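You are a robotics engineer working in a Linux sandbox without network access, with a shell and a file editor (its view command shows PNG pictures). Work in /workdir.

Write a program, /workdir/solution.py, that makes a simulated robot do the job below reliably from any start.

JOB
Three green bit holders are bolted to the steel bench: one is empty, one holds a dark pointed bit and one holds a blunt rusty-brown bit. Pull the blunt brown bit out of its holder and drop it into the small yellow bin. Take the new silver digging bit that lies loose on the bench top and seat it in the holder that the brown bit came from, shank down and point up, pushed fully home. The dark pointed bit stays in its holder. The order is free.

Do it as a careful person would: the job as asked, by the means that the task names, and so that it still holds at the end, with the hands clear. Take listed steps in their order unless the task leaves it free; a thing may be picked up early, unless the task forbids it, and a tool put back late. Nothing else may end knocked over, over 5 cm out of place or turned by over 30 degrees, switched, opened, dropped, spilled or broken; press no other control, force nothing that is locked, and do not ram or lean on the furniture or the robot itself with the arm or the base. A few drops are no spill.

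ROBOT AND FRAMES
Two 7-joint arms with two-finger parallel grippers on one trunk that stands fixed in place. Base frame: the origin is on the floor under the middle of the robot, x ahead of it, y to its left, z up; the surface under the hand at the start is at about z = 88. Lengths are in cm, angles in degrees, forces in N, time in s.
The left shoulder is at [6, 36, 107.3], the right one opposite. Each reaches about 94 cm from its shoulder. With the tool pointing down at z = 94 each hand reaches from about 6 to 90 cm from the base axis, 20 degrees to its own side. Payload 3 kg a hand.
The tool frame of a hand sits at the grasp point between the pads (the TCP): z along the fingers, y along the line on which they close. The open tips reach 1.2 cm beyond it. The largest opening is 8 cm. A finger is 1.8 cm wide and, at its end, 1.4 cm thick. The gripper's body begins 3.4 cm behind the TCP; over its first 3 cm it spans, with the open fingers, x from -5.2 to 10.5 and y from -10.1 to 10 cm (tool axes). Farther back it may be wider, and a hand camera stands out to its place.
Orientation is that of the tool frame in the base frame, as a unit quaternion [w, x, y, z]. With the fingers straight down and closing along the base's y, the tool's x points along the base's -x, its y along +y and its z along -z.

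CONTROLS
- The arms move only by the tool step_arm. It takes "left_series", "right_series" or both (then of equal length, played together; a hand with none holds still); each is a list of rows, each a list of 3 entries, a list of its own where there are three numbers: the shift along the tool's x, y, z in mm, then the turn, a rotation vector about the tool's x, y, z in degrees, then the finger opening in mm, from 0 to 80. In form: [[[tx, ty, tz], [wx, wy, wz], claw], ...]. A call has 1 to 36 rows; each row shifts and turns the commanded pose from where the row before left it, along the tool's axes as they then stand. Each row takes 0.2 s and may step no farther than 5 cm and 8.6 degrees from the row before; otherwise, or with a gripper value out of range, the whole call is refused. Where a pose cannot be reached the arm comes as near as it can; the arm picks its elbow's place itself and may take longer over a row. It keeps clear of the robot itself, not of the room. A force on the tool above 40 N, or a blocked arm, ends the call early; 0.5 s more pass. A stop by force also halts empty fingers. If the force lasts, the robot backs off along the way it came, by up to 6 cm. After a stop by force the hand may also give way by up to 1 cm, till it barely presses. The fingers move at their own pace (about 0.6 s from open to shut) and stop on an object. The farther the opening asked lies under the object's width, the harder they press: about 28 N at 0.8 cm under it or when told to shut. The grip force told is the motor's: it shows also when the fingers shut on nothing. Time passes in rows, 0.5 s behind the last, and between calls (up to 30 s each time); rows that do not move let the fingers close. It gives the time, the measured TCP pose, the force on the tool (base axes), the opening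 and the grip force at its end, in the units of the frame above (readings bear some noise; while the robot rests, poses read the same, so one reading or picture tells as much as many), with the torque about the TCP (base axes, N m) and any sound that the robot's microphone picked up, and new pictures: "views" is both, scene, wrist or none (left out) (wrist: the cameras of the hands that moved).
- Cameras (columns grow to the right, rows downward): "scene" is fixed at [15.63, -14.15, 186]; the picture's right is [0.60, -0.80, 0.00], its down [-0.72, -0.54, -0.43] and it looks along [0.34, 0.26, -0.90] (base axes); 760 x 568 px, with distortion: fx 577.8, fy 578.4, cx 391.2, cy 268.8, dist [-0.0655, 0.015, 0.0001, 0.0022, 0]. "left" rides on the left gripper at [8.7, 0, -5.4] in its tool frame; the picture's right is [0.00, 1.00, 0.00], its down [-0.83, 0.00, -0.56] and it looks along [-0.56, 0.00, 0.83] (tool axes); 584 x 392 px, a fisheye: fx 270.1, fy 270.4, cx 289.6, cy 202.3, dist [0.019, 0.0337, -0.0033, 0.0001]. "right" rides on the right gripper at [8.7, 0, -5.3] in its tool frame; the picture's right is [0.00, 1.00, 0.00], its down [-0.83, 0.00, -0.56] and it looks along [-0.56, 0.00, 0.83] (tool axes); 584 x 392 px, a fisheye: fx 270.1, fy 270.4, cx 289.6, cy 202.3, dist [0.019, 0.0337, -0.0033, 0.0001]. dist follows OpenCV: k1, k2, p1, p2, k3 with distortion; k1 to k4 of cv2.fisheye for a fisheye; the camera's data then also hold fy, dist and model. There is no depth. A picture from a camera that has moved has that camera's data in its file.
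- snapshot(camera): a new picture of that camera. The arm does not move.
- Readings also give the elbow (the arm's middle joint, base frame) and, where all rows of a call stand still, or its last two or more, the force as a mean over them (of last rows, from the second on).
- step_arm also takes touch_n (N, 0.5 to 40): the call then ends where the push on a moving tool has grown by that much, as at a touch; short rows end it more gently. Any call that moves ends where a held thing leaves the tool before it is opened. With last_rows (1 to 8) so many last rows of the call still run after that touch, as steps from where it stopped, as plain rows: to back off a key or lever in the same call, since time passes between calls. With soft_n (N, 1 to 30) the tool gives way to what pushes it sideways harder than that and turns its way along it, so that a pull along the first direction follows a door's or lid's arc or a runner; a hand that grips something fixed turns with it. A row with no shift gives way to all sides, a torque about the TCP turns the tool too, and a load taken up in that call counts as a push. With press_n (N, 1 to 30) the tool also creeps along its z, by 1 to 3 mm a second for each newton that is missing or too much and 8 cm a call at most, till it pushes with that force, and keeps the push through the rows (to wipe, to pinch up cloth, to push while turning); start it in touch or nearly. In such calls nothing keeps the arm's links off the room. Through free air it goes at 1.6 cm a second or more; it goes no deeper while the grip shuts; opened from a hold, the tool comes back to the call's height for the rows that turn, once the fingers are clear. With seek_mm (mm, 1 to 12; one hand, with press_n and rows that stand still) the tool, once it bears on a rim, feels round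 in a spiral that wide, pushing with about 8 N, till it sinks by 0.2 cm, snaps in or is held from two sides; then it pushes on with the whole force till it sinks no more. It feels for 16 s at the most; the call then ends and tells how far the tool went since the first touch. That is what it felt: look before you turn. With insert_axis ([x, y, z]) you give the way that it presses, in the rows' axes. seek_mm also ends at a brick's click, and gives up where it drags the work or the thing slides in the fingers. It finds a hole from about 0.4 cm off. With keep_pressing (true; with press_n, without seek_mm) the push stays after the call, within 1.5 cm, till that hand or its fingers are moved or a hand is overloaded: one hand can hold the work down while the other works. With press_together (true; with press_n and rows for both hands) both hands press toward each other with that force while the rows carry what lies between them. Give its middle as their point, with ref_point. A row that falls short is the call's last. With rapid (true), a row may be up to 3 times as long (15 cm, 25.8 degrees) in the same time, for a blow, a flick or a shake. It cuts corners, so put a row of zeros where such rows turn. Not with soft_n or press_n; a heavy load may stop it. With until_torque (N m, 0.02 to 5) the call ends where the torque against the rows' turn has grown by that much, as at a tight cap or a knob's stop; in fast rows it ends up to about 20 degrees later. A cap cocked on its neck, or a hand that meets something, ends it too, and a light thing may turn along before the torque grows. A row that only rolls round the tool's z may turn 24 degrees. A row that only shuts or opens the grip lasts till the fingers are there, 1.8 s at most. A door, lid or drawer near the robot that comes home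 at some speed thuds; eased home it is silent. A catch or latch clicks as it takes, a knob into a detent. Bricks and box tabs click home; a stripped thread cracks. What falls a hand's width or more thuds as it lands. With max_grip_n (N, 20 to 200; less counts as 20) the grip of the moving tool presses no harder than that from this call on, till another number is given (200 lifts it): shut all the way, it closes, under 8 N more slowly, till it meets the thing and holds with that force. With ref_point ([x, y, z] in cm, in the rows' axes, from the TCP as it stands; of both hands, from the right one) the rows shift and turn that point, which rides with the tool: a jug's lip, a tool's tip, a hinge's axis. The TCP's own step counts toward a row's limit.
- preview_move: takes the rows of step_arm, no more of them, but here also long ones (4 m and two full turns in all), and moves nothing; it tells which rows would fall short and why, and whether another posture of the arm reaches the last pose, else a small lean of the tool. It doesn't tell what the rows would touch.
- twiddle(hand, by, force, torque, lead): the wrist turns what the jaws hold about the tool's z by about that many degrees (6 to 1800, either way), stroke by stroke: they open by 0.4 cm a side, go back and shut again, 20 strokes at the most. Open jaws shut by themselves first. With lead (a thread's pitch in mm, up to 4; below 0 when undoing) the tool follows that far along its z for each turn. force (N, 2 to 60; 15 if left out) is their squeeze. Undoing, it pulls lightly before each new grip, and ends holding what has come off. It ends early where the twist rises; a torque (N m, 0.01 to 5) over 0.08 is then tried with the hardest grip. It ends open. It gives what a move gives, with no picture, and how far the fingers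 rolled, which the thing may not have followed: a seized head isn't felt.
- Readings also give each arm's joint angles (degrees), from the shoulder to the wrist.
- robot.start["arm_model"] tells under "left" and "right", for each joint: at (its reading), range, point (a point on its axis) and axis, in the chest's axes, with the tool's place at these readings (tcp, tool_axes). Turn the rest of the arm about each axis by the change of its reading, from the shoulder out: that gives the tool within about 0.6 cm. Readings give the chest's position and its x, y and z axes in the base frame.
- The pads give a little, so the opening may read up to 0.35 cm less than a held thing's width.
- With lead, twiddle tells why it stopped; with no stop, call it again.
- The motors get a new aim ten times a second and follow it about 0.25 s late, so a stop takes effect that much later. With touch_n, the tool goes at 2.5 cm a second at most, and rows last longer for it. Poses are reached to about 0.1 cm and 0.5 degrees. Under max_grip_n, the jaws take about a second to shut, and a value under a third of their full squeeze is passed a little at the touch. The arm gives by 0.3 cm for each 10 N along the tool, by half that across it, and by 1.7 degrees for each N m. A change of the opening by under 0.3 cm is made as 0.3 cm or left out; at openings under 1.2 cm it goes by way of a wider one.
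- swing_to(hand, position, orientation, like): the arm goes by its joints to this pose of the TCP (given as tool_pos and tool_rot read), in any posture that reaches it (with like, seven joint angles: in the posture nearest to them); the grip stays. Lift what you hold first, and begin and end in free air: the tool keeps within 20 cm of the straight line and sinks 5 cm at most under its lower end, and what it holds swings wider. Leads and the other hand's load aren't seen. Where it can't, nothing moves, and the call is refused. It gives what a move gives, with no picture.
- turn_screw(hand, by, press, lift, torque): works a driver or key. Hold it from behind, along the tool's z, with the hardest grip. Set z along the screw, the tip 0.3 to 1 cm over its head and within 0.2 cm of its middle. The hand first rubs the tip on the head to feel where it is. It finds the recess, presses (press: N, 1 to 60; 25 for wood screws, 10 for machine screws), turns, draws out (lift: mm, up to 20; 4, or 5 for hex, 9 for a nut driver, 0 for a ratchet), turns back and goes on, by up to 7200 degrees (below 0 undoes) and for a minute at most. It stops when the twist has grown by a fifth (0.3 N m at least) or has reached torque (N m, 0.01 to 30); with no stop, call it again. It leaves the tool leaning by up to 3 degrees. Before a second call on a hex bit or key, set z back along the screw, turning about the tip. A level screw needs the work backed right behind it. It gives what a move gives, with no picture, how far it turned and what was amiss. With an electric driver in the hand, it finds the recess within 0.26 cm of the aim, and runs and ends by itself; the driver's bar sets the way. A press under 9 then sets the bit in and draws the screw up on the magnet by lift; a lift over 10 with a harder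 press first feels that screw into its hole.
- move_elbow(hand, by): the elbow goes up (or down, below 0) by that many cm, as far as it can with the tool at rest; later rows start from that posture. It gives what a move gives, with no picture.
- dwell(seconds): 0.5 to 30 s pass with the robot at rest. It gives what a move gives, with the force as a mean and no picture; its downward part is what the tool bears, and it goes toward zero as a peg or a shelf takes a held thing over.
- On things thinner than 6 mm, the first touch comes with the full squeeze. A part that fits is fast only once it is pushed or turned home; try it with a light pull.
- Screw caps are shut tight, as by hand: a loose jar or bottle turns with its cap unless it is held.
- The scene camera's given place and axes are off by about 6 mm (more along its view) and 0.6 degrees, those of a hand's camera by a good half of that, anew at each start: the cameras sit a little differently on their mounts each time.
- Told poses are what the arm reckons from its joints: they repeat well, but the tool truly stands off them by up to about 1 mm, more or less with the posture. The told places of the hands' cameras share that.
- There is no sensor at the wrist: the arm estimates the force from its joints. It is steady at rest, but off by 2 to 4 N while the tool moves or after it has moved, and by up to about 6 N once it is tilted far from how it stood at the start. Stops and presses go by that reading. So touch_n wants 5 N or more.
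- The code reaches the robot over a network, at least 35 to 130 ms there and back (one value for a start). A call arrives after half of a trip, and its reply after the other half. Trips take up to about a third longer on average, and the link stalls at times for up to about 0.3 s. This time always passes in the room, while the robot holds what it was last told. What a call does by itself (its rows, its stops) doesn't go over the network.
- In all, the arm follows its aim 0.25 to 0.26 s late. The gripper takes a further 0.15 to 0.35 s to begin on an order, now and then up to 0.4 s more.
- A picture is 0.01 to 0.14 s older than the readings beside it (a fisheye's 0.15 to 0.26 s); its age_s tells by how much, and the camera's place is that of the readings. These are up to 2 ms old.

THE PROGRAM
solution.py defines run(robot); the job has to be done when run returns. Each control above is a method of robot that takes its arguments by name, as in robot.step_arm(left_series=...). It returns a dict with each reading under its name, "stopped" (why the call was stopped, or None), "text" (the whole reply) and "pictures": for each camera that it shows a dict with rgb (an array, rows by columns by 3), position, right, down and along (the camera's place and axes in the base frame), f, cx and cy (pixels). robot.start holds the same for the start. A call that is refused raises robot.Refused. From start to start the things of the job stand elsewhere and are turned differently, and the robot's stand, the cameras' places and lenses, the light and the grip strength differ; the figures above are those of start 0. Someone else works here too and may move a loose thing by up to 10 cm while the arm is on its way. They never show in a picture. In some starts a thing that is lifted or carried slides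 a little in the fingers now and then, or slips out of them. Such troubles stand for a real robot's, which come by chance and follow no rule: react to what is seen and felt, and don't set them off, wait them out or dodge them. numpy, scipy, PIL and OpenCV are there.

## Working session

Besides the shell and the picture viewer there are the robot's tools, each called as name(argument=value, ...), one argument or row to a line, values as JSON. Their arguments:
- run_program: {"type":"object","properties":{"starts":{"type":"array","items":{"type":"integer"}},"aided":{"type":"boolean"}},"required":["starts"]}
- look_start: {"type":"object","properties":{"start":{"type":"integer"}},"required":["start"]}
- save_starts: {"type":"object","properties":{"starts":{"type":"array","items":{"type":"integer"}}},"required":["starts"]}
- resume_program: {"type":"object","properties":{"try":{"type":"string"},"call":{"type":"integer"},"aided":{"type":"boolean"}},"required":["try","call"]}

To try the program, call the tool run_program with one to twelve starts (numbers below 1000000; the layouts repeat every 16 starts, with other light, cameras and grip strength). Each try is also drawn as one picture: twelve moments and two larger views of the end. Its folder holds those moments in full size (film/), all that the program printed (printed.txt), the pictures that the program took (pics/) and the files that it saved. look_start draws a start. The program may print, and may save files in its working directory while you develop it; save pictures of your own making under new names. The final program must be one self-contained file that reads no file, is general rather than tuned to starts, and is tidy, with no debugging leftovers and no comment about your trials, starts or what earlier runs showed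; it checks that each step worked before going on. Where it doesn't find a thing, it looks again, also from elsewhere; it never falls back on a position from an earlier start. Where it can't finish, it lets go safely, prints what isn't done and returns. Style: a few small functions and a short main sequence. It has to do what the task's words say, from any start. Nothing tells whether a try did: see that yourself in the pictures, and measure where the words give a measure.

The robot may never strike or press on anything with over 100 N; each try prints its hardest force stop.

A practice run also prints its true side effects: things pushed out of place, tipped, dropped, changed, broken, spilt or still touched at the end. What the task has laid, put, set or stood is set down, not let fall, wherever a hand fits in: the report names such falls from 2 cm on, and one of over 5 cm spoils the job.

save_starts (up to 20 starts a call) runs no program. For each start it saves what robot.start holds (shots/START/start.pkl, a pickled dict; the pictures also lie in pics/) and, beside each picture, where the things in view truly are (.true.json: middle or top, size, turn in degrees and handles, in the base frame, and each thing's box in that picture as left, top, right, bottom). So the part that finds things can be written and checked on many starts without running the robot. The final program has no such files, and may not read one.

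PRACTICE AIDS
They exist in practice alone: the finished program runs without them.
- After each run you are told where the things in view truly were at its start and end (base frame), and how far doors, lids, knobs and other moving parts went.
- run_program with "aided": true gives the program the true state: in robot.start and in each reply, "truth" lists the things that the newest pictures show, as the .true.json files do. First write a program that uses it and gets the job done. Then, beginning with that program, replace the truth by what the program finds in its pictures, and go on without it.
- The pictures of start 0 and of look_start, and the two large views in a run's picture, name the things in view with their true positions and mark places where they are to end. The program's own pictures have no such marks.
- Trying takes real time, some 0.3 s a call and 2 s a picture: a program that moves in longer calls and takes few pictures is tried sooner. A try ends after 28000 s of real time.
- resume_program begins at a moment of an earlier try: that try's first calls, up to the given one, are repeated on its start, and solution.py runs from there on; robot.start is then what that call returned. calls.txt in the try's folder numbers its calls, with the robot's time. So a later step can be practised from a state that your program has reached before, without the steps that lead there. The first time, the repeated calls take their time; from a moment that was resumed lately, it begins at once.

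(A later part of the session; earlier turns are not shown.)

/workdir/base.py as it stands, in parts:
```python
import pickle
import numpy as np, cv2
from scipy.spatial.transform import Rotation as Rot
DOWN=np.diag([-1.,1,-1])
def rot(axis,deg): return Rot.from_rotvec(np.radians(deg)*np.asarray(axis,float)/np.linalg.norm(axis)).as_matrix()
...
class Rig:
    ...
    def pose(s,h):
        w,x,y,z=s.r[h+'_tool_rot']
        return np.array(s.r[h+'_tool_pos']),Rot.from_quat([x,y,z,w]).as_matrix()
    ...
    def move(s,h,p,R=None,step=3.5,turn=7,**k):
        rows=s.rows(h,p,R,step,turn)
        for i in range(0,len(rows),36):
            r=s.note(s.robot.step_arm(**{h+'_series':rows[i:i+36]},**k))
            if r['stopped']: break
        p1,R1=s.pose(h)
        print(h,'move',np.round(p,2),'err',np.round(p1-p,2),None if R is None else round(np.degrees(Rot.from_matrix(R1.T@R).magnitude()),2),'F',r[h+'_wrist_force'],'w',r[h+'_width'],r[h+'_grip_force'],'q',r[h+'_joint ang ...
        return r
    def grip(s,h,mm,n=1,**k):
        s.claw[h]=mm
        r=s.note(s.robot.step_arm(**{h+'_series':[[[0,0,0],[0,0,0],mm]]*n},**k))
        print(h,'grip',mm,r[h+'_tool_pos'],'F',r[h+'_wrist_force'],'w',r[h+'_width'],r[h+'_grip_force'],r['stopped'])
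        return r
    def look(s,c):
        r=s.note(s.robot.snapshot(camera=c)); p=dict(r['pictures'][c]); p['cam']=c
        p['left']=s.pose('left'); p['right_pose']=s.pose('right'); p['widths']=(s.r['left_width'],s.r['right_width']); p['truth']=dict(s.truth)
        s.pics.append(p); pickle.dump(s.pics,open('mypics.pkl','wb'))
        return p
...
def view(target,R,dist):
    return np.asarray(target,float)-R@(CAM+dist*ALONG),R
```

View /workdir/v/a.png

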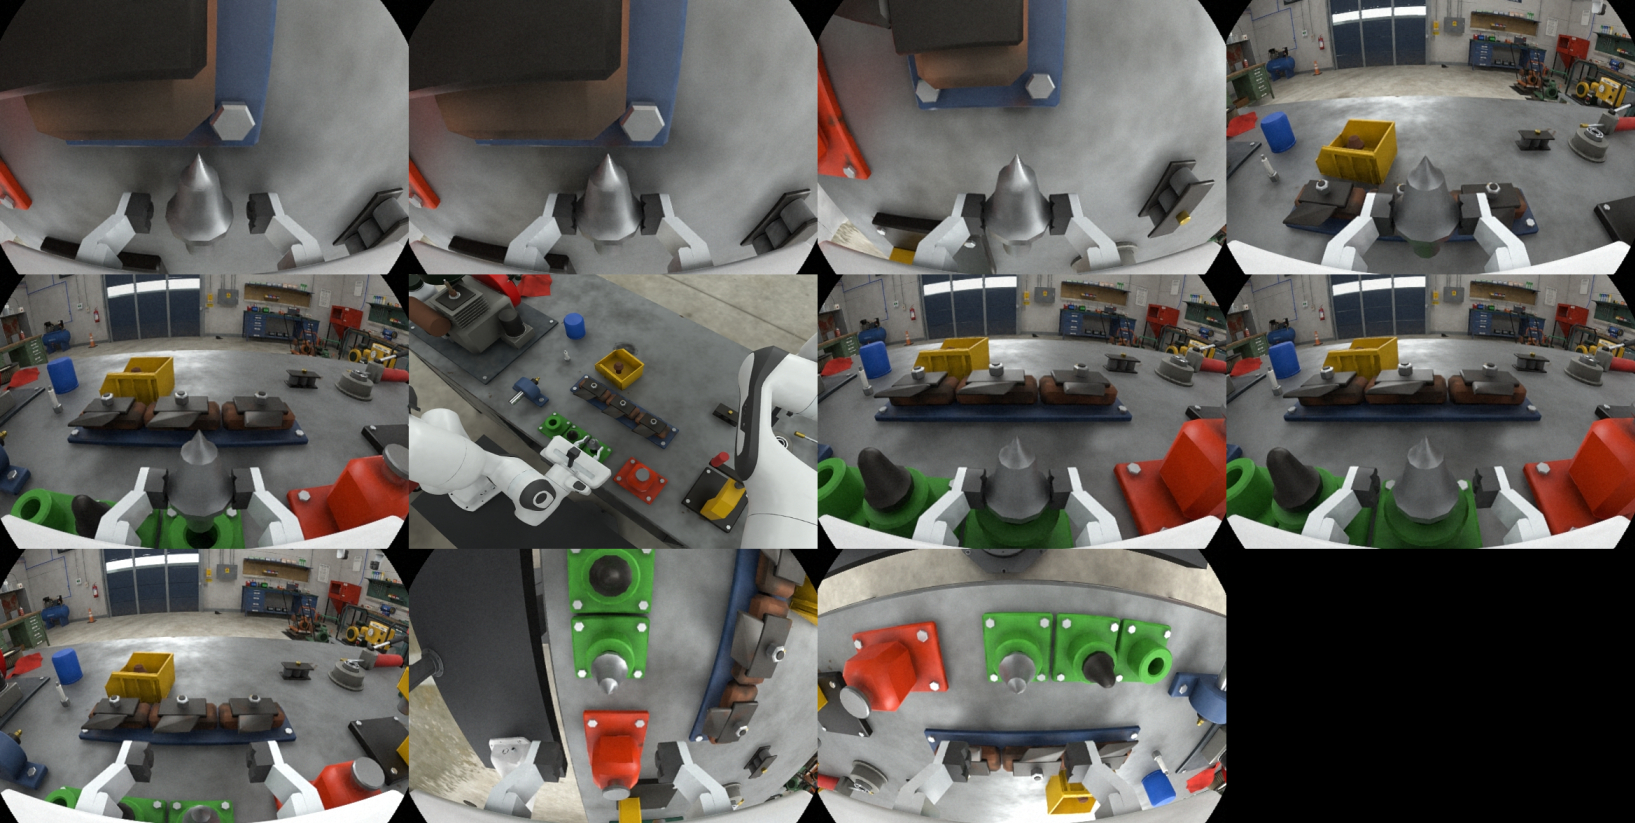

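```bash
cd /workdir; python - <<'E'
s=open('base.py').read()
s=s.replace("import pickle\n","import pickle, builtins\ndef print(*a):\n    with open('log.txt','a') as f: builtins.print(*a,file=f)\n")
open('base.py','w').write(s)
E
cat base.py > solution.py; cat >> solution.py <<'E'
def run(robot):
    g=Rig(robot)
    def T(n,tag=''):
        t=g.truth[n]; p,R=g.pose('left'); print('   TRUE',tag,round(g.r['clock'],1),n,t['centre'],t['yaw'],t['tilt'],'in tool',np.round(R.T@(np.array(t['centre'])-p),2).tolist(),g.r['left_width'])
    def L(tag,c='left'):
        g.look(c)['tag']=tag
    def C(n): return np.array(g.truth[n]['centre'])
    N,B,BIN='new digging bit','blunt digging bit','swarf bin'
    for hand,sg in(('left',1),('right',-1)):
        p=g.pose(hand)[0]; g.move(hand,[p[0]-3,p[1],131],DOWN); g.move(hand,[38,sg*40,138],DOWN)
    L('over','scene'); T(N,'start'); T(BIN,'start')
    h=C(B); h[2]=92.7
    for yaw,t,d in ((0,10,20),(-90,10,20),(-180,0,20),(-45,0,16)):
        g.move('left',*view(h,rot(Z,yaw)@DOWN@rot(Y,t),d)); L('holder')
    g.claw['left']=55
    g.move('left',h+[0,0,7],DOWN); L('holder')
    g.move('left',h+[0,0,1.6],DOWN,step=2)
    g.grip('left',0)
    g.move('left',h+[0,0,6],DOWN,step=.5)
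    g.move('left',h+[0,0,10],DOWN); L('pulled'); T(B,'pulled')
    L('bin','scene'); T(BIN,'before carry')
    for k in range(2):
        c=C(BIN); d=c[:2]-[6,36]; az=np.degrees(np.arctan2(d[1],d[0])); t=np.interp(np.hypot(*d),[74,85,91],[0,28,48])
        R=rot(Z,az)@DOWN@rot(Y,-t)
        g.move('left',np.array([c[0],c[1],101])-2*R[:,2],R); L('overbin'); T(B,'overbin'); T(BIN,'overbin')
    if g.r['left_width']>1:
        z=96.5+10.5*np.sin(np.radians(t))-3.4*np.cos(np.radians(t))
        p=g.pose('left')[0]; p[2]=max(95.2,z)
        g.move('left',p,R,step=2); L('inbin'); T(B,'inbin')
        g.grip('left',50); p[2]=104; g.move('left',p,R); L('dropped'); T(B,'dropped')
    g.claw['left']=60
    R=rot(Z,-90)@DOWN
    L('after','scene')
    for attempt in range(2):
        g.move('left',*view(C(N),R@rot(Y,15),22)); L('new'); T(N,'view')
        g.move('left',C(N)+[0,0,9],R); L('new'); T(N,'hover')
        t=g.truth[N]
        if abs(abs(t['yaw'])-180)>5 or abs(t['tilt']-89)>4:
            g.move('left',*view(C(N),DOWN@rot(Y,15),22)); L('new'); T(N,'odd')
            break
        p=C(N)+[0,-.1,0.1]
        g.move('left',p+[0,0,4],R); L('new'); T(N,'low')
        p=C(N)+[0,-.1,0.1]
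        g.move('left',p,R,step=1,touch_n=12); L('around'); T(N,'around')
        g.grip('left',0); L('held'); T(N,'gripped')
        g.move('left',p+[0,0,9],R,step=2); L('held'); T(N,'lifted')
        RI=np.array([Z,-Y,X]).T
        if g.r['left_width']>1: g.move('left',h+[8,0,11],RI); L('held'); T(N,'upright')
        if g.r['left_width']>1: g.move('left',h+[0,0,6],RI); L('held'); T(N,'above')
        if g.r['left_width']>1:
            off=C(N)-g.pose('left')[0]
            g.move('left',h-off+[0,0,4.7],RI,step=.5)
            g.move('left',h-off+[0,0,1.9],RI,step=.4,touch_n=12); L('held'); T(N,'in')
            g.grip('left',55); L('released'); T(N,'released')
            g.move('left',h+[0,0,12],RI)
            g.move('left',h+[0,0,12],R); L('standing')
            g.claw['left']=20
            g.move('left',h+[0,0,9],DOWN); L('standing')
            g.move('left',h+[0,0,1.5],DOWN,step=.3,touch_n=30); L('press'); T(N,'pressed')
            r=g.grip('left',20,10,press_n=30); print(r['text'].split('\n')[0]); L('press'); T(N,'pressed')
            g.move('left',h+[0,0,9],DOWN); L('standing')
            g.move('left',h+[0,0,9],R); L('standing'); T(N,'end')
            break
        g.claw['left']=60
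        p=g.pose('left')[0]; p[2]=108; g.move('left',p); g.move('left',[50,5,112],R); g.move('left',[38,40,138],R); L('lost','scene'); T(N,'lost')
    p=g.pose('left')[0]; p[2]=112; g.move('left',p); g.move('left',[38,40,138],DOWN); L('end','scene'); T(B,'end'); T(BIN,'end'); L('end','scene')
E
```

```text
(no output)
```

run_program(
  starts=[1,2,3,14],
  aided=true,
)

```text
start 1: the program ran to its end; ended at 86 s after 69 calls; force stops 0; side effects: none; picture: runs/005_start1/film.png
truly, at the start (base frame, cm): first bit holder middle [33.0, 2.0, 90.4], turned 90.0 degrees; blunt digging bit middle [33.0, 2.0, 92.4], turned 90.0 degrees; swarf bin middle [79.6, 3.0, 91.7], turned 48.0 degrees; new digging bit middle [54.0, -18.9, 89.6], turned -180.0 degrees; rivet press crank middle [45.0, -31.9, 110.3], turned to 0.0 degrees (shut 0.0, open 1130.0); third tooth nut middle [52.0, 17.0, 94.0], turned to 45.0 degrees (shut -1080.0, open 60.0); second tooth nut middle [52.0, 5.0, 94.0], turned to 45.0 degrees (shut -1080.0, open 60.0); part-worn digging bit middle [33.0, 10.5, 93.0], turned 90.0 degrees; rivet press ram middle [45.0, -37.0, 98.0], slid to 0.0 (shut 0.0, open 2.6); first tooth nut middle [52.0, -7.0, 94.0], turned to 45.0 degrees (shut -1080.0, open 60.0); joining pin middle [71.0, -25.0, 90.9], slid to 0.0 (shut 0.0, open 1.0); hub bearing middle [69.0, -43.0, 93.3], slid to 0.0 (shut 0.0, open 1.5); joining link middle [71.0, -25.0, 89.8], turned 90.0 degrees; arbor press lever middle [44.4, -63.2, 134.4], turned to -0.0 degrees (shut 0.0, open 110.0); headed boom pin middle [34.0, -15.0, 95.7], slid to 0.0 (shut 0.0, open 1.2); new spark plug middle [58.0, 35.0, 90.8], turned 90.0 degrees
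truly, at the end (base frame, cm): first bit holder middle [33.0, 2.0, 90.4], turned 90.0 degrees; blunt digging bit middle [77.0, 3.2, 90.0], turned 56.0 degrees; swarf bin middle [79.4, 3.2, 91.7], turned 48.0 degrees; new digging bit middle [33.0, 2.0, 93.3], turned 96.0 degrees; arbor press lever middle [44.4, -63.2, 134.4], turned to -0.0 degrees (shut 0.0, open 110.0); rivet press crank middle [45.0, -31.9, 110.3], turned to 0.0 degrees (shut 0.0, open 1130.0); sooty spark plug middle [46.0, 68.0, 117.3], turned 90.0 degrees; arbor press ram middle [52.0, -69.0, 114.2], slid to -0.0 (shut 0.0, open 7.0)
truly, parts that move: rivet press crank turns from 0 (shut) to 1130 (open) degrees: 0 at the start, 0 to 0 on the way, 0 at the end; third tooth nut turns from -1080 (shut) to 60 (open) degrees: 45 at the start, 45 to 45 on the way, 45 at the end; second tooth nut turns from -1080 (shut) to 60 (open) degrees: 45 at the start, 45 to 45 on the way, 45 at the end; rivet press ram slides from 0 (shut) to 26 (open) mm: 0 at the start, 0 to 0 on the way, 0 at the end; first tooth nut turns from -1080 (shut) to 60 (open) degrees: 45 at the start, 45 to 45 on the way, 45 at the end; joining pin slides from 0 (shut) to 10 (open) mm: 0 at the start, 0 to 0 on the way, 0 at the end; hub bearing slides from 0 (shut) to 15 (open) mm: 0 at the start, 0 to 0 on the way, 0 at the end; arbor press lever turns from 0 (shut) to 110 (open) degrees: -0 at the start, -0 to -0 on the way, -0 at the end

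start 2: the program ran to its end; ended at 85 s after 69 calls; force stops 1, the hardest at 40 N; side effects: none; picture: runs/005_start2/film.png
truly, at the start (base frame, cm): first bit holder middle [33.0, 12.0, 90.4], turned 90.0 degrees; blunt digging bit middle [33.0, 12.0, 92.4], turned 90.0 degrees; swarf bin middle [73.1, 26.0, 91.7], turned -142.0 degrees; new digging bit middle [54.0, -8.9, 89.6], turned -180.0 degrees; rivet press crank middle [45.0, -21.9, 110.3], turned to 0.0 degrees (shut 0.0, open 1130.0); third tooth nut middle [52.0, 27.0, 94.0], turned to 45.0 degrees (shut -1080.0, open 60.0); rivet press ram middle [45.0, -27.0, 98.0], slid to 0.0 (shut 0.0, open 2.6); first tooth nut middle [52.0, 3.0, 94.0], turned to 45.0 degrees (shut -1080.0, open 60.0); second tooth nut middle [52.0, 15.0, 94.0], turned to 45.0 degrees (shut -1080.0, open 60.0); headed boom pin middle [34.0, -5.0, 95.7], slid to 0.0 (shut 0.0, open 1.2); joining pin middle [71.0, -15.0, 90.9], slid to 0.0 (shut 0.0, open 1.0); new spark plug middle [58.0, 45.0, 90.8], turned 90.0 degrees; joining link middle [71.0, -15.0, 89.8], turned 90.0 degrees; part-worn digging bit middle [33.0, 20.5, 93.0], turned 90.0 degrees; hub bearing middle [69.0, -33.0, 93.3], slid to 0.0 (shut 0.0, open 1.5); idler hub middle [69.0, -33.0, 90.2], turned 90.0 degrees
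truly, at the end (base frame, cm): first bit holder middle [33.0, 12.0, 90.4], turned 90.0 degrees; blunt digging bit middle [73.0, 26.0, 91.6], turned 81.0 degrees; swarf bin middle [73.1, 26.0, 91.7], turned -142.0 degrees; new digging bit middle [33.0, 12.0, 93.3], turned 91.0 degrees; arbor press lever middle [44.4, -53.2, 134.4], turned to -0.0 degrees (shut 0.0, open 110.0); arbor press ram middle [52.0, -59.0, 114.2], slid to -0.0 (shut 0.0, open 7.0); rivet press crank middle [45.0, -21.9, 110.3], turned to 0.0 degrees (shut 0.0, open 1130.0)
truly, parts that move: rivet press crank turns from 0 (shut) to 1130 (open) degrees: 0 at the start, 0 to 0 on the way, 0 at the end; third tooth nut turns from -1080 (shut) to 60 (open) degrees: 45 at the start, 45 to 45 on the way, 45 at the end; rivet press ram slides from 0 (shut) to 26 (open) mm: 0 at the start, 0 to 0 on the way, 0 at the end; first tooth nut turns from -1080 (shut) to 60 (open) degrees: 45 at the start, 45 to 45 on the way, 45 at the end; second tooth nut turns from -1080 (shut) to 60 (open) degrees: 45 at the start, 45 to 45 on the way, 45 at the end; headed boom pin slides from 0 (shut) to 12 (open) mm: 0 at the start, 0 to 0 on the way, 0 at the end; joining pin slides from 0 (shut) to 10 (open) mm: 0 at the start, 0 to 0 on the way, 0 at the end; hub bearing slides from 0 (shut) to 15 (open) mm: 0 at the start, 0 to 0 on the way, 0 at the end

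start 3: the program ran to its end; ended at 87 s after 69 calls; force stops 0; side effects: none; picture: runs/005_start3/film.png
truly, at the start (base frame, cm): first bit holder middle [38.0, 7.0, 90.4], turned 90.0 degrees; blunt digging bit middle [38.0, 7.0, 92.4], turned 90.0 degrees; swarf bin middle [81.8, -4.4, 91.7], turned 162.0 degrees; new digging bit middle [59.0, -13.9, 89.6], turned -180.0 degrees; rivet press crank middle [50.0, -26.9, 110.3], turned to 0.0 degrees (shut 0.0, open 1130.0); third tooth nut middle [57.0, 22.0, 94.0], turned to 45.0 degrees (shut -1080.0, open 60.0); second tooth nut middle [57.0, 10.0, 94.0], turned to 45.0 degrees (shut -1080.0, open 60.0); new spark plug middle [63.0, 40.0, 90.8], turned 90.0 degrees; first tooth nut middle [57.0, -2.0, 94.0], turned to 45.0 degrees (shut -1080.0, open 60.0); joining pin middle [76.0, -20.0, 90.9], slid to 0.0 (shut 0.0, open 1.0); headed boom pin middle [39.0, -10.0, 95.7], slid to 0.0 (shut 0.0, open 1.2); joining link middle [76.0, -20.0, 89.8], turned 90.0 degrees; hub bearing middle [74.0, -38.0, 93.3], slid to 0.0 (shut 0.0, open 1.5); part-worn digging bit middle [38.0, 15.5, 93.0], turned 90.0 degrees; new oil filter middle [76.0, 47.0, 92.4], turned 90.0 degrees; arbor press lever middle [49.4, -58.2, 134.4], turned to -0.0 degrees (shut 0.0, open 110.0)
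truly, at the end (base frame, cm): first bit holder middle [38.0, 7.0, 90.4], turned 90.0 degrees; blunt digging bit middle [81.6, -2.0, 89.9], turned 92.0 degrees; swarf bin middle [81.2, -4.1, 91.7], turned 163.0 degrees; new digging bit middle [38.0, 7.0, 93.3], turned 90.0 degrees; arbor press lever middle [49.4, -58.2, 134.4], turned to -0.0 degrees (shut 0.0, open 110.0); rivet press crank middle [50.0, -26.9, 110.3], turned to 0.0 degrees (shut 0.0, open 1130.0); arbor press ram middle [57.0, -64.0, 114.2], slid to -0.0 (shut 0.0, open 7.0)
truly, parts that move: rivet press crank turns from 0 (shut) to 1130 (open) degrees: 0 at the start, 0 to 0 on the way, 0 at the end; third tooth nut turns from -1080 (shut) to 60 (open) degrees: 45 at the start, 45 to 45 on the way, 45 at the end; second tooth nut turns from -1080 (shut) to 60 (open) degrees: 45 at the start, 45 to 45 on the way, 45 at the end; first tooth nut turns from -1080 (shut) to 60 (open) degrees: 45 at the start, 45 to 45 on the way, 45 at the end; joining pin slides from 0 (shut) to 10 (open) mm: 0 at the start, 0 to 0 on the way, 0 at the end; headed boom pin slides from 0 (shut) to 12 (open) mm: 0 at the start, 0 to 0 on the way, 0 at the end; hub bearing slides from 0 (shut) to 15 (open) mm: 0 at the start, 0 to 0 on the way, 0 at the end; arbor press lever turns from 0 (shut) to 110 (open) degrees: -0 at the start, -0 to -0 on the way, -0 at the end

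start 14: the program ran to its end; ended at 91 s after 69 calls; force stops 0; side effects: none; picture: runs/005_start14/film.png
truly, at the start (base frame, cm): first bit holder middle [43.0, 7.0, 90.4], turned 90.0 degrees; blunt digging bit middle [43.0, 7.0, 92.4], turned 90.0 degrees; swarf bin middle [87.2, -5.8, 91.7], turned -71.0 degrees; new digging bit middle [64.0, -13.9, 89.6], turned -180.0 degrees; rivet press crank middle [55.0, -26.9, 110.3], turned to 0.0 degrees (shut 0.0, open 1130.0); rivet press ram middle [55.0, -32.0, 98.0], slid to 0.0 (shut 0.0, open 2.6); headed boom pin middle [44.0, -10.0, 95.7], slid to 0.0 (shut 0.0, open 1.2); part-worn digging bit middle [43.0, 15.5, 93.0], turned 90.0 degrees; third tooth nut middle [62.0, 22.0, 94.0], turned to 45.0 degrees (shut -1080.0, open 60.0); first tooth nut middle [62.0, -2.0, 94.0], turned to 45.0 degrees (shut -1080.0, open 60.0); second tooth nut middle [62.0, 10.0, 94.0], turned to 45.0 degrees (shut -1080.0, open 60.0); arbor press lever middle [54.4, -58.2, 134.4], turned to -0.0 degrees (shut 0.0, open 110.0); new spark plug middle [68.0, 40.0, 90.8], turned 90.0 degrees; joining pin middle [81.0, -20.0, 90.9], slid to 0.0 (shut 0.0, open 1.0); joining link middle [81.0, -20.0, 89.8], turned 90.0 degrees; hub bearing middle [79.0, -38.0, 93.3], slid to 0.0 (shut 0.0, open 1.5)
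truly, at the end (base frame, cm): first bit holder middle [43.0, 7.0, 90.4], turned 90.0 degrees; blunt digging bit middle [85.0, -5.9, 90.0], turned 63.0 degrees; swarf bin middle [87.4, -5.7, 91.7], turned -70.0 degrees; new digging bit middle [43.0, 7.0, 93.3], turned 90.0 degrees; arbor press lever middle [54.4, -58.2, 134.4], turned to -0.0 degrees (shut 0.0, open 110.0); rivet press crank middle [55.0, -26.9, 110.3], turned to 0.0 degrees (shut 0.0, open 1130.0); arbor press ram middle [62.0, -64.0, 114.2], slid to -0.0 (shut 0.0, open 7.0)
truly, parts that move: rivet press crank turns from 0 (shut) to 1130 (open) degrees: 0 at the start, 0 to 0 on the way, 0 at the end; rivet press ram slides from 0 (shut) to 26 (open) mm: 0 at the start, 0 to 0 on the way, 0 at the end; headed boom pin slides from 0 (shut) to 12 (open) mm: 0 at the start, 0 to 0 on the way, 0 at the end; third tooth nut turns from -1080 (shut) to 60 (open) degrees: 45 at the start, 45 to 45 on the way, 45 at the end; first tooth nut turns from -1080 (shut) to 60 (open) degrees: 45 at the start, 45 to 45 on the way, 45 at the end; second tooth nut turns from -1080 (shut) to 60 (open) degrees: 45 at the start, 45 to 45 on the way, 45 at the end; arbor press lever turns from 0 (shut) to 110 (open) degrees: -0 at the start, -0 to -0 on the way, -0 at the end; joining pin slides from 0 (shut) to 10 (open) mm: 0 at the start, 0 to 0 on the way, 0 at the end
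```

```bash
cd /workdir; for D in $(ls -d runs/* | tail -4); do echo $D; grep -E "TRUE|stopped|touch" $D/log.txt | sed 's/ digging bit//; s/   TRUE//' | cut -c1-260; done
```

```text
runs/005_start1
 start 6.7 new [54.0, -18.9, 89.6] -180.0 89 in tool [-16.05, -58.9, 48.29] 7.99
 start 6.7 swarf bin [79.6, 3.0, 91.7] 48.0 0 in tool [-41.64, -37.0, 46.14] 7.99
 pulled 29.7 blunt [33.0, 2.0, 100.9] 90.0 0 in tool [0.01, -0.01, 1.8] 3.2
 before carry 29.7 swarf bin [79.6, 3.0, 91.7] 48.0 0 in tool [-46.63, 0.93, 10.81] 3.2
 overbin 33.3 blunt [79.5, 2.9, 101.4] 65.0 17 in tool [0.02, 0.0, 1.81] 3.2
 overbin 33.3 swarf bin [79.6, 3.0, 91.7] 48.0 0 in tool [2.83, 0.09, 11.1] 3.2
 overbin 34.1 blunt [79.5, 3.1, 101.2] 66.0 17 in tool [0.11, 0.09, 1.76] 3.2
 overbin 34.1 swarf bin [79.6, 3.0, 91.7] 48.0 0 in tool [2.77, -0.0, 10.89] 3.2
 inbin 35.7 blunt [79.5, 3.0, 94.5] 66.0 17 in tool [0.1, 0.06, 1.82] 3.2
 dropped 38.1 blunt [77.0, 3.2, 90.0] 56.0 90 in tool [5.94, -0.87, 12.82] 5.0
 view 41.1 new [54.0, -18.9, 89.6] -180.0 89 in tool [-3.75, -0.02, 12.63] 5.99
 hover 42.3 new [54.0, -18.9, 89.6] -180.0 89 in tool [0.12, 0.04, 9.08] 5.99
 low 43.4 new [54.0, -18.9, 89.6] -180.0 89 in tool [0.08, -0.11, 4.1] 5.99
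 around 45.7 new [54.0, -18.9, 89.6] -180.0 89 in tool [0.12, 0.0, 0.1] 5.99
 gripped 47.6 new [54.1, -18.9, 89.6] -180.0 89 in tool [0.11, 0.11, 0.11] 3.49
 lifted 49.3 new [54.1, -19.0, 98.5] -180.0 89 in tool [0.03, 0.09, 0.13] 3.49
 upright 53.7 new [41.3, 2.1, 103.8] 95.0 1 in tool [0.09, 0.02, 0.27] 3.47
 above 54.9 new [33.3, 1.9, 98.8] 95.0 1 in tool [0.04, 0.13, 0.31] 3.47
 in 58.2 new [33.0, 2.0, 94.8] 95.0 0 in tool [0.05, 0.06, 0.29] 3.47
 released 59.9 new [33.0, 2.0, 94.8] 95.0 0 in tool [0.07, 0.06, 0.29] 5.47
left move [33.   2.  94.2] err [ 0.14 -0.06  2.91] 0.8 F [-1.4, 3.2, 6.4] w 1.85 22.7 q [32.3, -11.5, 19.5, 147.3, 5.0, 43.1, 47.6] stopped in row 21 (left hand): the force on the tool changed by as much as was asked; the commanded pose now lies on the row's l
 pressed 73.8 new [33.0, 2.0, 93.3] 96.0 1 in tool [0.19, 0.07, 3.81] 1.85
 pressed 76.5 new [33.0, 2.0, 93.3] 96.0 1 in tool [0.17, 0.06, 3.12] 2.38
left move [ 33.    2.  101.7] err [-0.08 -0.01 -1.36] 0.34 F [0.2, 0.7, -1.0] w 2.99 0.2 q [32.5, -15.0, 19.0, 145.0, 6.5, 49.6, 46.8] stopped in row 2 (left hand): the held thing left the tool; the commanded pose is now the measured one
 end 80.9 new [33.0, 2.0, 93.3] 96.0 0 in tool [-0.04, 0.01, 8.36] 2.0
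 end 85.9 blunt [77.0, 3.2, 90.0] 56.0 90 in tool [-38.81, -36.39, 48.29] 2.0
 end 85.9 swarf bin [79.4, 3.2, 91.7] 48.0 0 in tool [-41.22, -36.39, 46.6] 2.0
runs/005_start14
 start 6.3 new [64.0, -13.9, 89.6] -180.0 89 in tool [-26.02, -53.88, 48.38] 8.0
 start 6.3 swarf bin [87.2, -5.8, 91.7] -71.0 0 in tool [-49.22, -45.78, 46.28] 8.0
 pulled 31.9 blunt [43.0, 7.0, 100.8] 90.0 1 in tool [-0.04, 0.01, 1.84] 3.2
 before carry 31.9 swarf bin [87.2, -5.8, 91.7] -71.0 0 in tool [-44.23, -12.76, 11.04] 3.2
 overbin 35.5 blunt [87.1, -5.8, 101.1] 63.0 48 in tool [0.01, -0.1, 1.86] 3.2
 overbin 35.5 swarf bin [87.2, -5.8, 91.7] -71.0 0 in tool [6.92, -0.04, 8.24] 3.2
 overbin 36.4 blunt [87.1, -5.8, 101.1] 63.0 48 in tool [0.01, -0.06, 1.84] 3.2
 overbin 36.4 swarf bin [87.2, -5.8, 91.7] -71.0 0 in tool [6.92, -0.01, 8.21] 3.2
 inbin 37.4 blunt [87.1, -5.8, 100.9] 63.0 49 in tool [-0.06, -0.05, 1.81] 3.2
 dropped 39.8 blunt [85.0, -5.9, 90.0] 63.0 90 in tool [10.68, -1.09, 9.05] 4.99
 view 43.2 new [64.0, -13.9, 89.6] -180.0 89 in tool [-2.72, -4.06, 12.95] 6.02
 hover 44.7 new [64.0, -13.9, 89.6] -180.0 89 in tool [-0.04, 0.07, 9.04] 6.02
 low 45.9 new [64.0, -13.9, 89.6] -180.0 89 in tool [0.16, -0.03, 4.14] 6.02
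 around 48.3 new [64.0, -13.9, 89.6] -180.0 89 in tool [0.11, 0.04, 0.01] 6.02
 gripped 50.2 new [64.0, -13.9, 89.6] -180.0 89 in tool [0.09, 0.03, 0.03] 3.49
 lifted 52.0 new [64.0, -13.9, 98.6] -180.0 89 in tool [0.11, 0.01, 0.04] 3.49
 upright 56.4 new [51.0, 6.9, 103.7] 90.0 1 in tool [0.02, 0.05, 0.07] 3.49
 above 58.0 new [43.1, 7.0, 98.8] 90.0 1 in tool [0.16, 0.01, 0.03] 3.49
 in 61.4 new [43.0, 7.0, 94.8] 90.0 0 in tool [0.13, 0.03, 0.03] 3.49
 released 63.2 new [43.0, 7.0, 94.8] 90.0 0 in tool [0.14, 0.02, 0.02] 5.5
left move [43.   7.  94.2] err [ 0.15 -0.06  3.07] 0.43 F [-3.1, 1.0, 6.0] w 1.73 28.1 q [27.2, -5.0, 10.9, 140.3, 0.6, 44.7, 37.6] stopped in row 22 (left hand): the force on the tool changed by as much as was asked; the commanded pose now lies on the row's l
 pressed 77.4 new [43.1, 7.0, 93.3] 90.0 1 in tool [0.07, 0.04, 3.97] 1.73
 pressed 80.2 new [43.0, 7.0, 93.3] 90.0 1 in tool [0.16, 0.04, 3.33] 2.24
left move [ 43.    7.  101.7] err [-0.1   0.06 -1.4 ] 0.38 F [0.1, -1.9, -1.8] w 2.62 1.6 q [27.2, -8.3, 10.8, 138.6, 2.3, 49.9, 36.3] stopped in row 2 (left hand): the held thing left the tool; the commanded pose is now the measured one
 end 84.7 new [43.0, 7.0, 93.3] 90.0 0 in tool [0.03, -0.02, 8.44] 1.98
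 end 90.1 blunt [85.0, -5.9, 90.0] 63.0 90 in tool [-47.07, -45.64, 48.01] 1.98
 end 90.1 swarf bin [87.4, -5.7, 91.7] -70.0 0 in tool [-49.47, -45.43, 46.31] 1.98
runs/005_start2
 start 6.4 new [54.0, -8.9, 89.6] -180.0 89 in tool [-15.9, -48.93, 48.34] 8.01
 start 6.4 swarf bin [73.1, 26.0, 91.7] -142.0 0 in tool [-35.0, -14.03, 46.24] 8.01
 pulled 29.3 blunt [32.9, 12.0, 100.8] 90.0 0 in tool [0.07, 0.0, 1.93] 3.21
 before carry 29.3 swarf bin [73.1, 26.0, 91.7] -142.0 0 in tool [-40.12, 14.1, 10.92] 3.21
 overbin 32.6 blunt [73.1, 26.0, 101.1] 82.0 0 in tool [0.08, -0.03, 1.9] 3.21
 overbin 32.6 swarf bin [73.1, 26.0, 91.7] -142.0 0 in tool [0.1, -0.05, 11.3] 3.21
 overbin 33.5 blunt [73.1, 26.1, 101.1] 82.0 0 in tool [0.05, 0.06, 1.92] 3.21
 overbin 33.5 swarf bin [73.1, 26.0, 91.7] -142.0 0 in tool [0.07, -0.06, 11.32] 3.21
 inbin 34.9 blunt [73.0, 26.0, 93.4] 81.0 0 in tool [0.05, 0.07, 1.85] 3.21
 dropped 37.3 blunt [73.0, 26.0, 91.6] 81.0 0 in tool [0.1, -0.08, 12.37] 5.01
 view 40.4 new [54.0, -8.9, 89.6] -180.0 89 in tool [-3.81, 0.03, 12.66] 6.0
 hover 41.6 new [54.0, -8.9, 89.6] -180.0 89 in tool [0.08, 0.14, 9.01] 6.0
 low 42.7 new [54.0, -8.9, 89.6] -180.0 89 in tool [0.14, -0.05, 4.04] 6.0
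 around 44.9 new [54.0, -8.9, 89.6] -180.0 89 in tool [0.08, -0.05, 0.16] 6.0
 gripped 46.7 new [54.1, -8.9, 89.6] -180.0 89 in tool [0.08, 0.05, 0.18] 3.48
 lifted 48.3 new [54.0, -8.8, 98.4] -180.0 89 in tool [0.11, 0.02, 0.14] 3.48
 upright 52.5 new [41.2, 12.0, 103.8] 90.0 1 in tool [0.12, -0.03, 0.15] 3.48
 above 54.6 new [33.2, 12.1, 98.8] 90.0 1 in tool [0.11, -0.03, 0.19] 3.48
 in 58.0 new [33.0, 12.0, 94.8] 90.0 1 in tool [0.13, -0.02, 0.23] 3.48
 released 59.6 new [33.0, 12.0, 94.8] 90.0 1 in tool [0.13, -0.03, 0.23] 5.49
left move [33.  12.  94.2] err [0.14 0.01 3.  ] 0.54 F [-0.8, 0.9, 4.8] w 1.77 33.5 q [35.1, -24.5, 6.9, 159.9, 4.0, 44.0, 38.2] stopped in row 20 (left hand): the force on the tool passed its limit at 40 N (the readings are from after the stop); the commanded
 pressed 72.9 new [33.0, 12.0, 93.3] 91.0 0 in tool [0.16, 0.0, 3.9] 1.77
 pressed 75.5 new [33.0, 12.0, 93.3] 91.0 0 in tool [0.19, 0.03, 3.91] 1.77
 end 80.3 new [33.0, 12.0, 93.3] 91.0 0 in tool [-0.02, 0.03, 8.44] 1.95
 end 84.7 blunt [73.0, 26.0, 91.6] 81.0 0 in tool [-34.83, -13.72, 46.7] 1.95
 end 84.7 swarf bin [73.1, 26.0, 91.7] -142.0 0 in tool [-34.93, -13.72, 46.6] 1.95
runs/005_start3
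 start 6.5 new [59.0, -13.9, 89.6] -180.0 89 in tool [-20.81, -54.03, 48.48] 8.0
 start 6.5 swarf bin [81.8, -4.4, 91.7] 162.0 0 in tool [-43.63, -44.58, 46.38] 8.0
 pulled 29.9 blunt [38.0, 7.0, 100.8] 90.0 0 in tool [-0.04, -0.01, 1.88] 3.2
 before carry 29.9 swarf bin [81.8, -4.4, 91.7] 162.0 0 in tool [-43.93, -11.34, 10.61] 3.2
 overbin 33.2 blunt [81.8, -4.3, 101.3] 62.0 31 in tool [-0.01, -0.03, 1.89] 3.2
 overbin 33.2 swarf bin [81.8, -4.4, 91.7] 162.0 0 in tool [4.89, -0.16, 10.14] 3.2
 overbin 34.1 blunt [81.8, -4.3, 101.1] 62.0 31 in tool [-0.02, 0.03, 1.85] 3.2
 overbin 34.1 swarf bin [81.8, -4.4, 91.7] 162.0 0 in tool [4.78, 0.0, 9.94] 3.2
 inbin 35.3 blunt [81.7, -4.4, 97.4] 62.0 31 in tool [0.0, -0.1, 1.83] 3.2
 dropped 37.5 blunt [81.6, -2.0, 89.9] 92.0 81 in tool [7.5, 1.88, 11.94] 5.0
 view 40.6 new [59.0, -13.9, 89.6] -180.0 89 in tool [-3.73, -0.03, 12.83] 6.0
 hover 42.0 new [59.0, -13.9, 89.6] -180.0 89 in tool [-0.03, 0.0, 8.97] 6.0
 low 43.3 new [59.0, -13.9, 89.6] -180.0 89 in tool [0.22, 0.03, 4.01] 6.0
 around 45.5 new [59.0, -13.9, 89.6] -180.0 89 in tool [0.1, 0.0, 0.11] 6.0
 gripped 47.4 new [59.0, -13.9, 89.6] -180.0 89 in tool [0.09, 0.0, 0.12] 3.51
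 lifted 49.1 new [59.0, -13.8, 98.6] 180.0 89 in tool [0.1, -0.04, 0.15] 3.51
 upright 53.4 new [46.0, 6.9, 103.7] 90.0 1 in tool [0.1, 0.05, 0.03] 3.51
 above 54.6 new [38.0, 7.0, 98.8] 90.0 1 in tool [0.09, 0.04, 0.08] 3.51
 in 57.9 new [38.1, 7.0, 94.8] 90.0 1 in tool [0.14, 0.02, 0.15] 3.51
 released 59.7 new [38.1, 7.0, 94.8] 90.0 1 in tool [0.13, 0.02, 0.14] 5.51
left move [38.   7.  94.2] err [ 0.07 -0.05  2.61] 0.53 F [0.7, 1.2, 9.0] w 2.16 8.0 q [24.4, -11.6, 18.1, 148.0, 5.0, 42.6, 38.5] stopped in row 24 (left hand): the force on the tool changed by as much as was asked; the commanded pose now lies on the row's li
 pressed 74.0 new [38.0, 7.0, 93.3] 90.0 1 in tool [0.1, 0.06, 3.51] 2.16
 pressed 77.4 new [38.0, 7.0, 93.3] 90.0 1 in tool [0.15, 0.06, 3.17] 2.39
left move [ 38.    7.  101.7] err [-0.08 -0.02 -1.38] 0.84 F [-0.5, -0.8, 1.0] w 1.99 0.0 q [24.6, -15.1, 17.5, 145.1, 6.1, 50.3, 37.2] stopped in row 2 (left hand): the held thing left the tool; the commanded pose is now the measured one
 end 82.0 new [38.0, 7.0, 93.3] 90.0 0 in tool [0.03, 0.03, 8.51] 1.99
 end 86.5 blunt [81.6, -2.0, 89.9] 92.0 81 in tool [-43.86, -42.0, 47.88] 1.99
 end 86.5 swarf bin [81.2, -4.1, 91.7] 163.0 0 in tool [-43.45, -44.09, 46.08] 1.99
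```

```bash
cd /workdir; python - <<'E'
s=open('solution.py').read()
s=s.replace("g.move(hand,[38,sg*40,138],DOWN)","g.move(hand,[32,sg*34,136],DOWN)")
s=s.replace("""            g.claw['left']=20
""","""            g.claw['left']=0
""")
s=s.replace("g.move('left',h+[0,0,1.5],DOWN,step=.3,touch_n=30); L('press'); T(N,'pressed')","g.move('left',h+[0,-.6,8],DOWN); g.move('left',h+[0,-.6,5],DOWN,step=.3,touch_n=8); L('press'); T(N,'touch')")
s=s.replace("r=g.grip('left',20,10,press_n=30); print(r['text'].split('\\n')[0]); L('press'); T(N,'pressed')","r=g.grip('left',0,10,press_n=30); L('press'); T(N,'pressed'); r=g.grip('left',0,3)")
s=s.replace("if abs(abs(t['yaw'])-180)>5 or","if attempt==0 and 0: pass\n        if abs(abs(t['yaw'])-180)>5 or")
s=s.replace("g.move('left',h+[0,0,6],DOWN,step=.5)","g.move('left',h+[0,0,2.8],DOWN,step=.5); print('PULL',g.r['left_wrist_force'],g.r['left_grip_force']); g.move('left',h+[0,0,6],DOWN,step=.5)")
open('solution.py','w').write(s)
E
```

```text
(no output)
```

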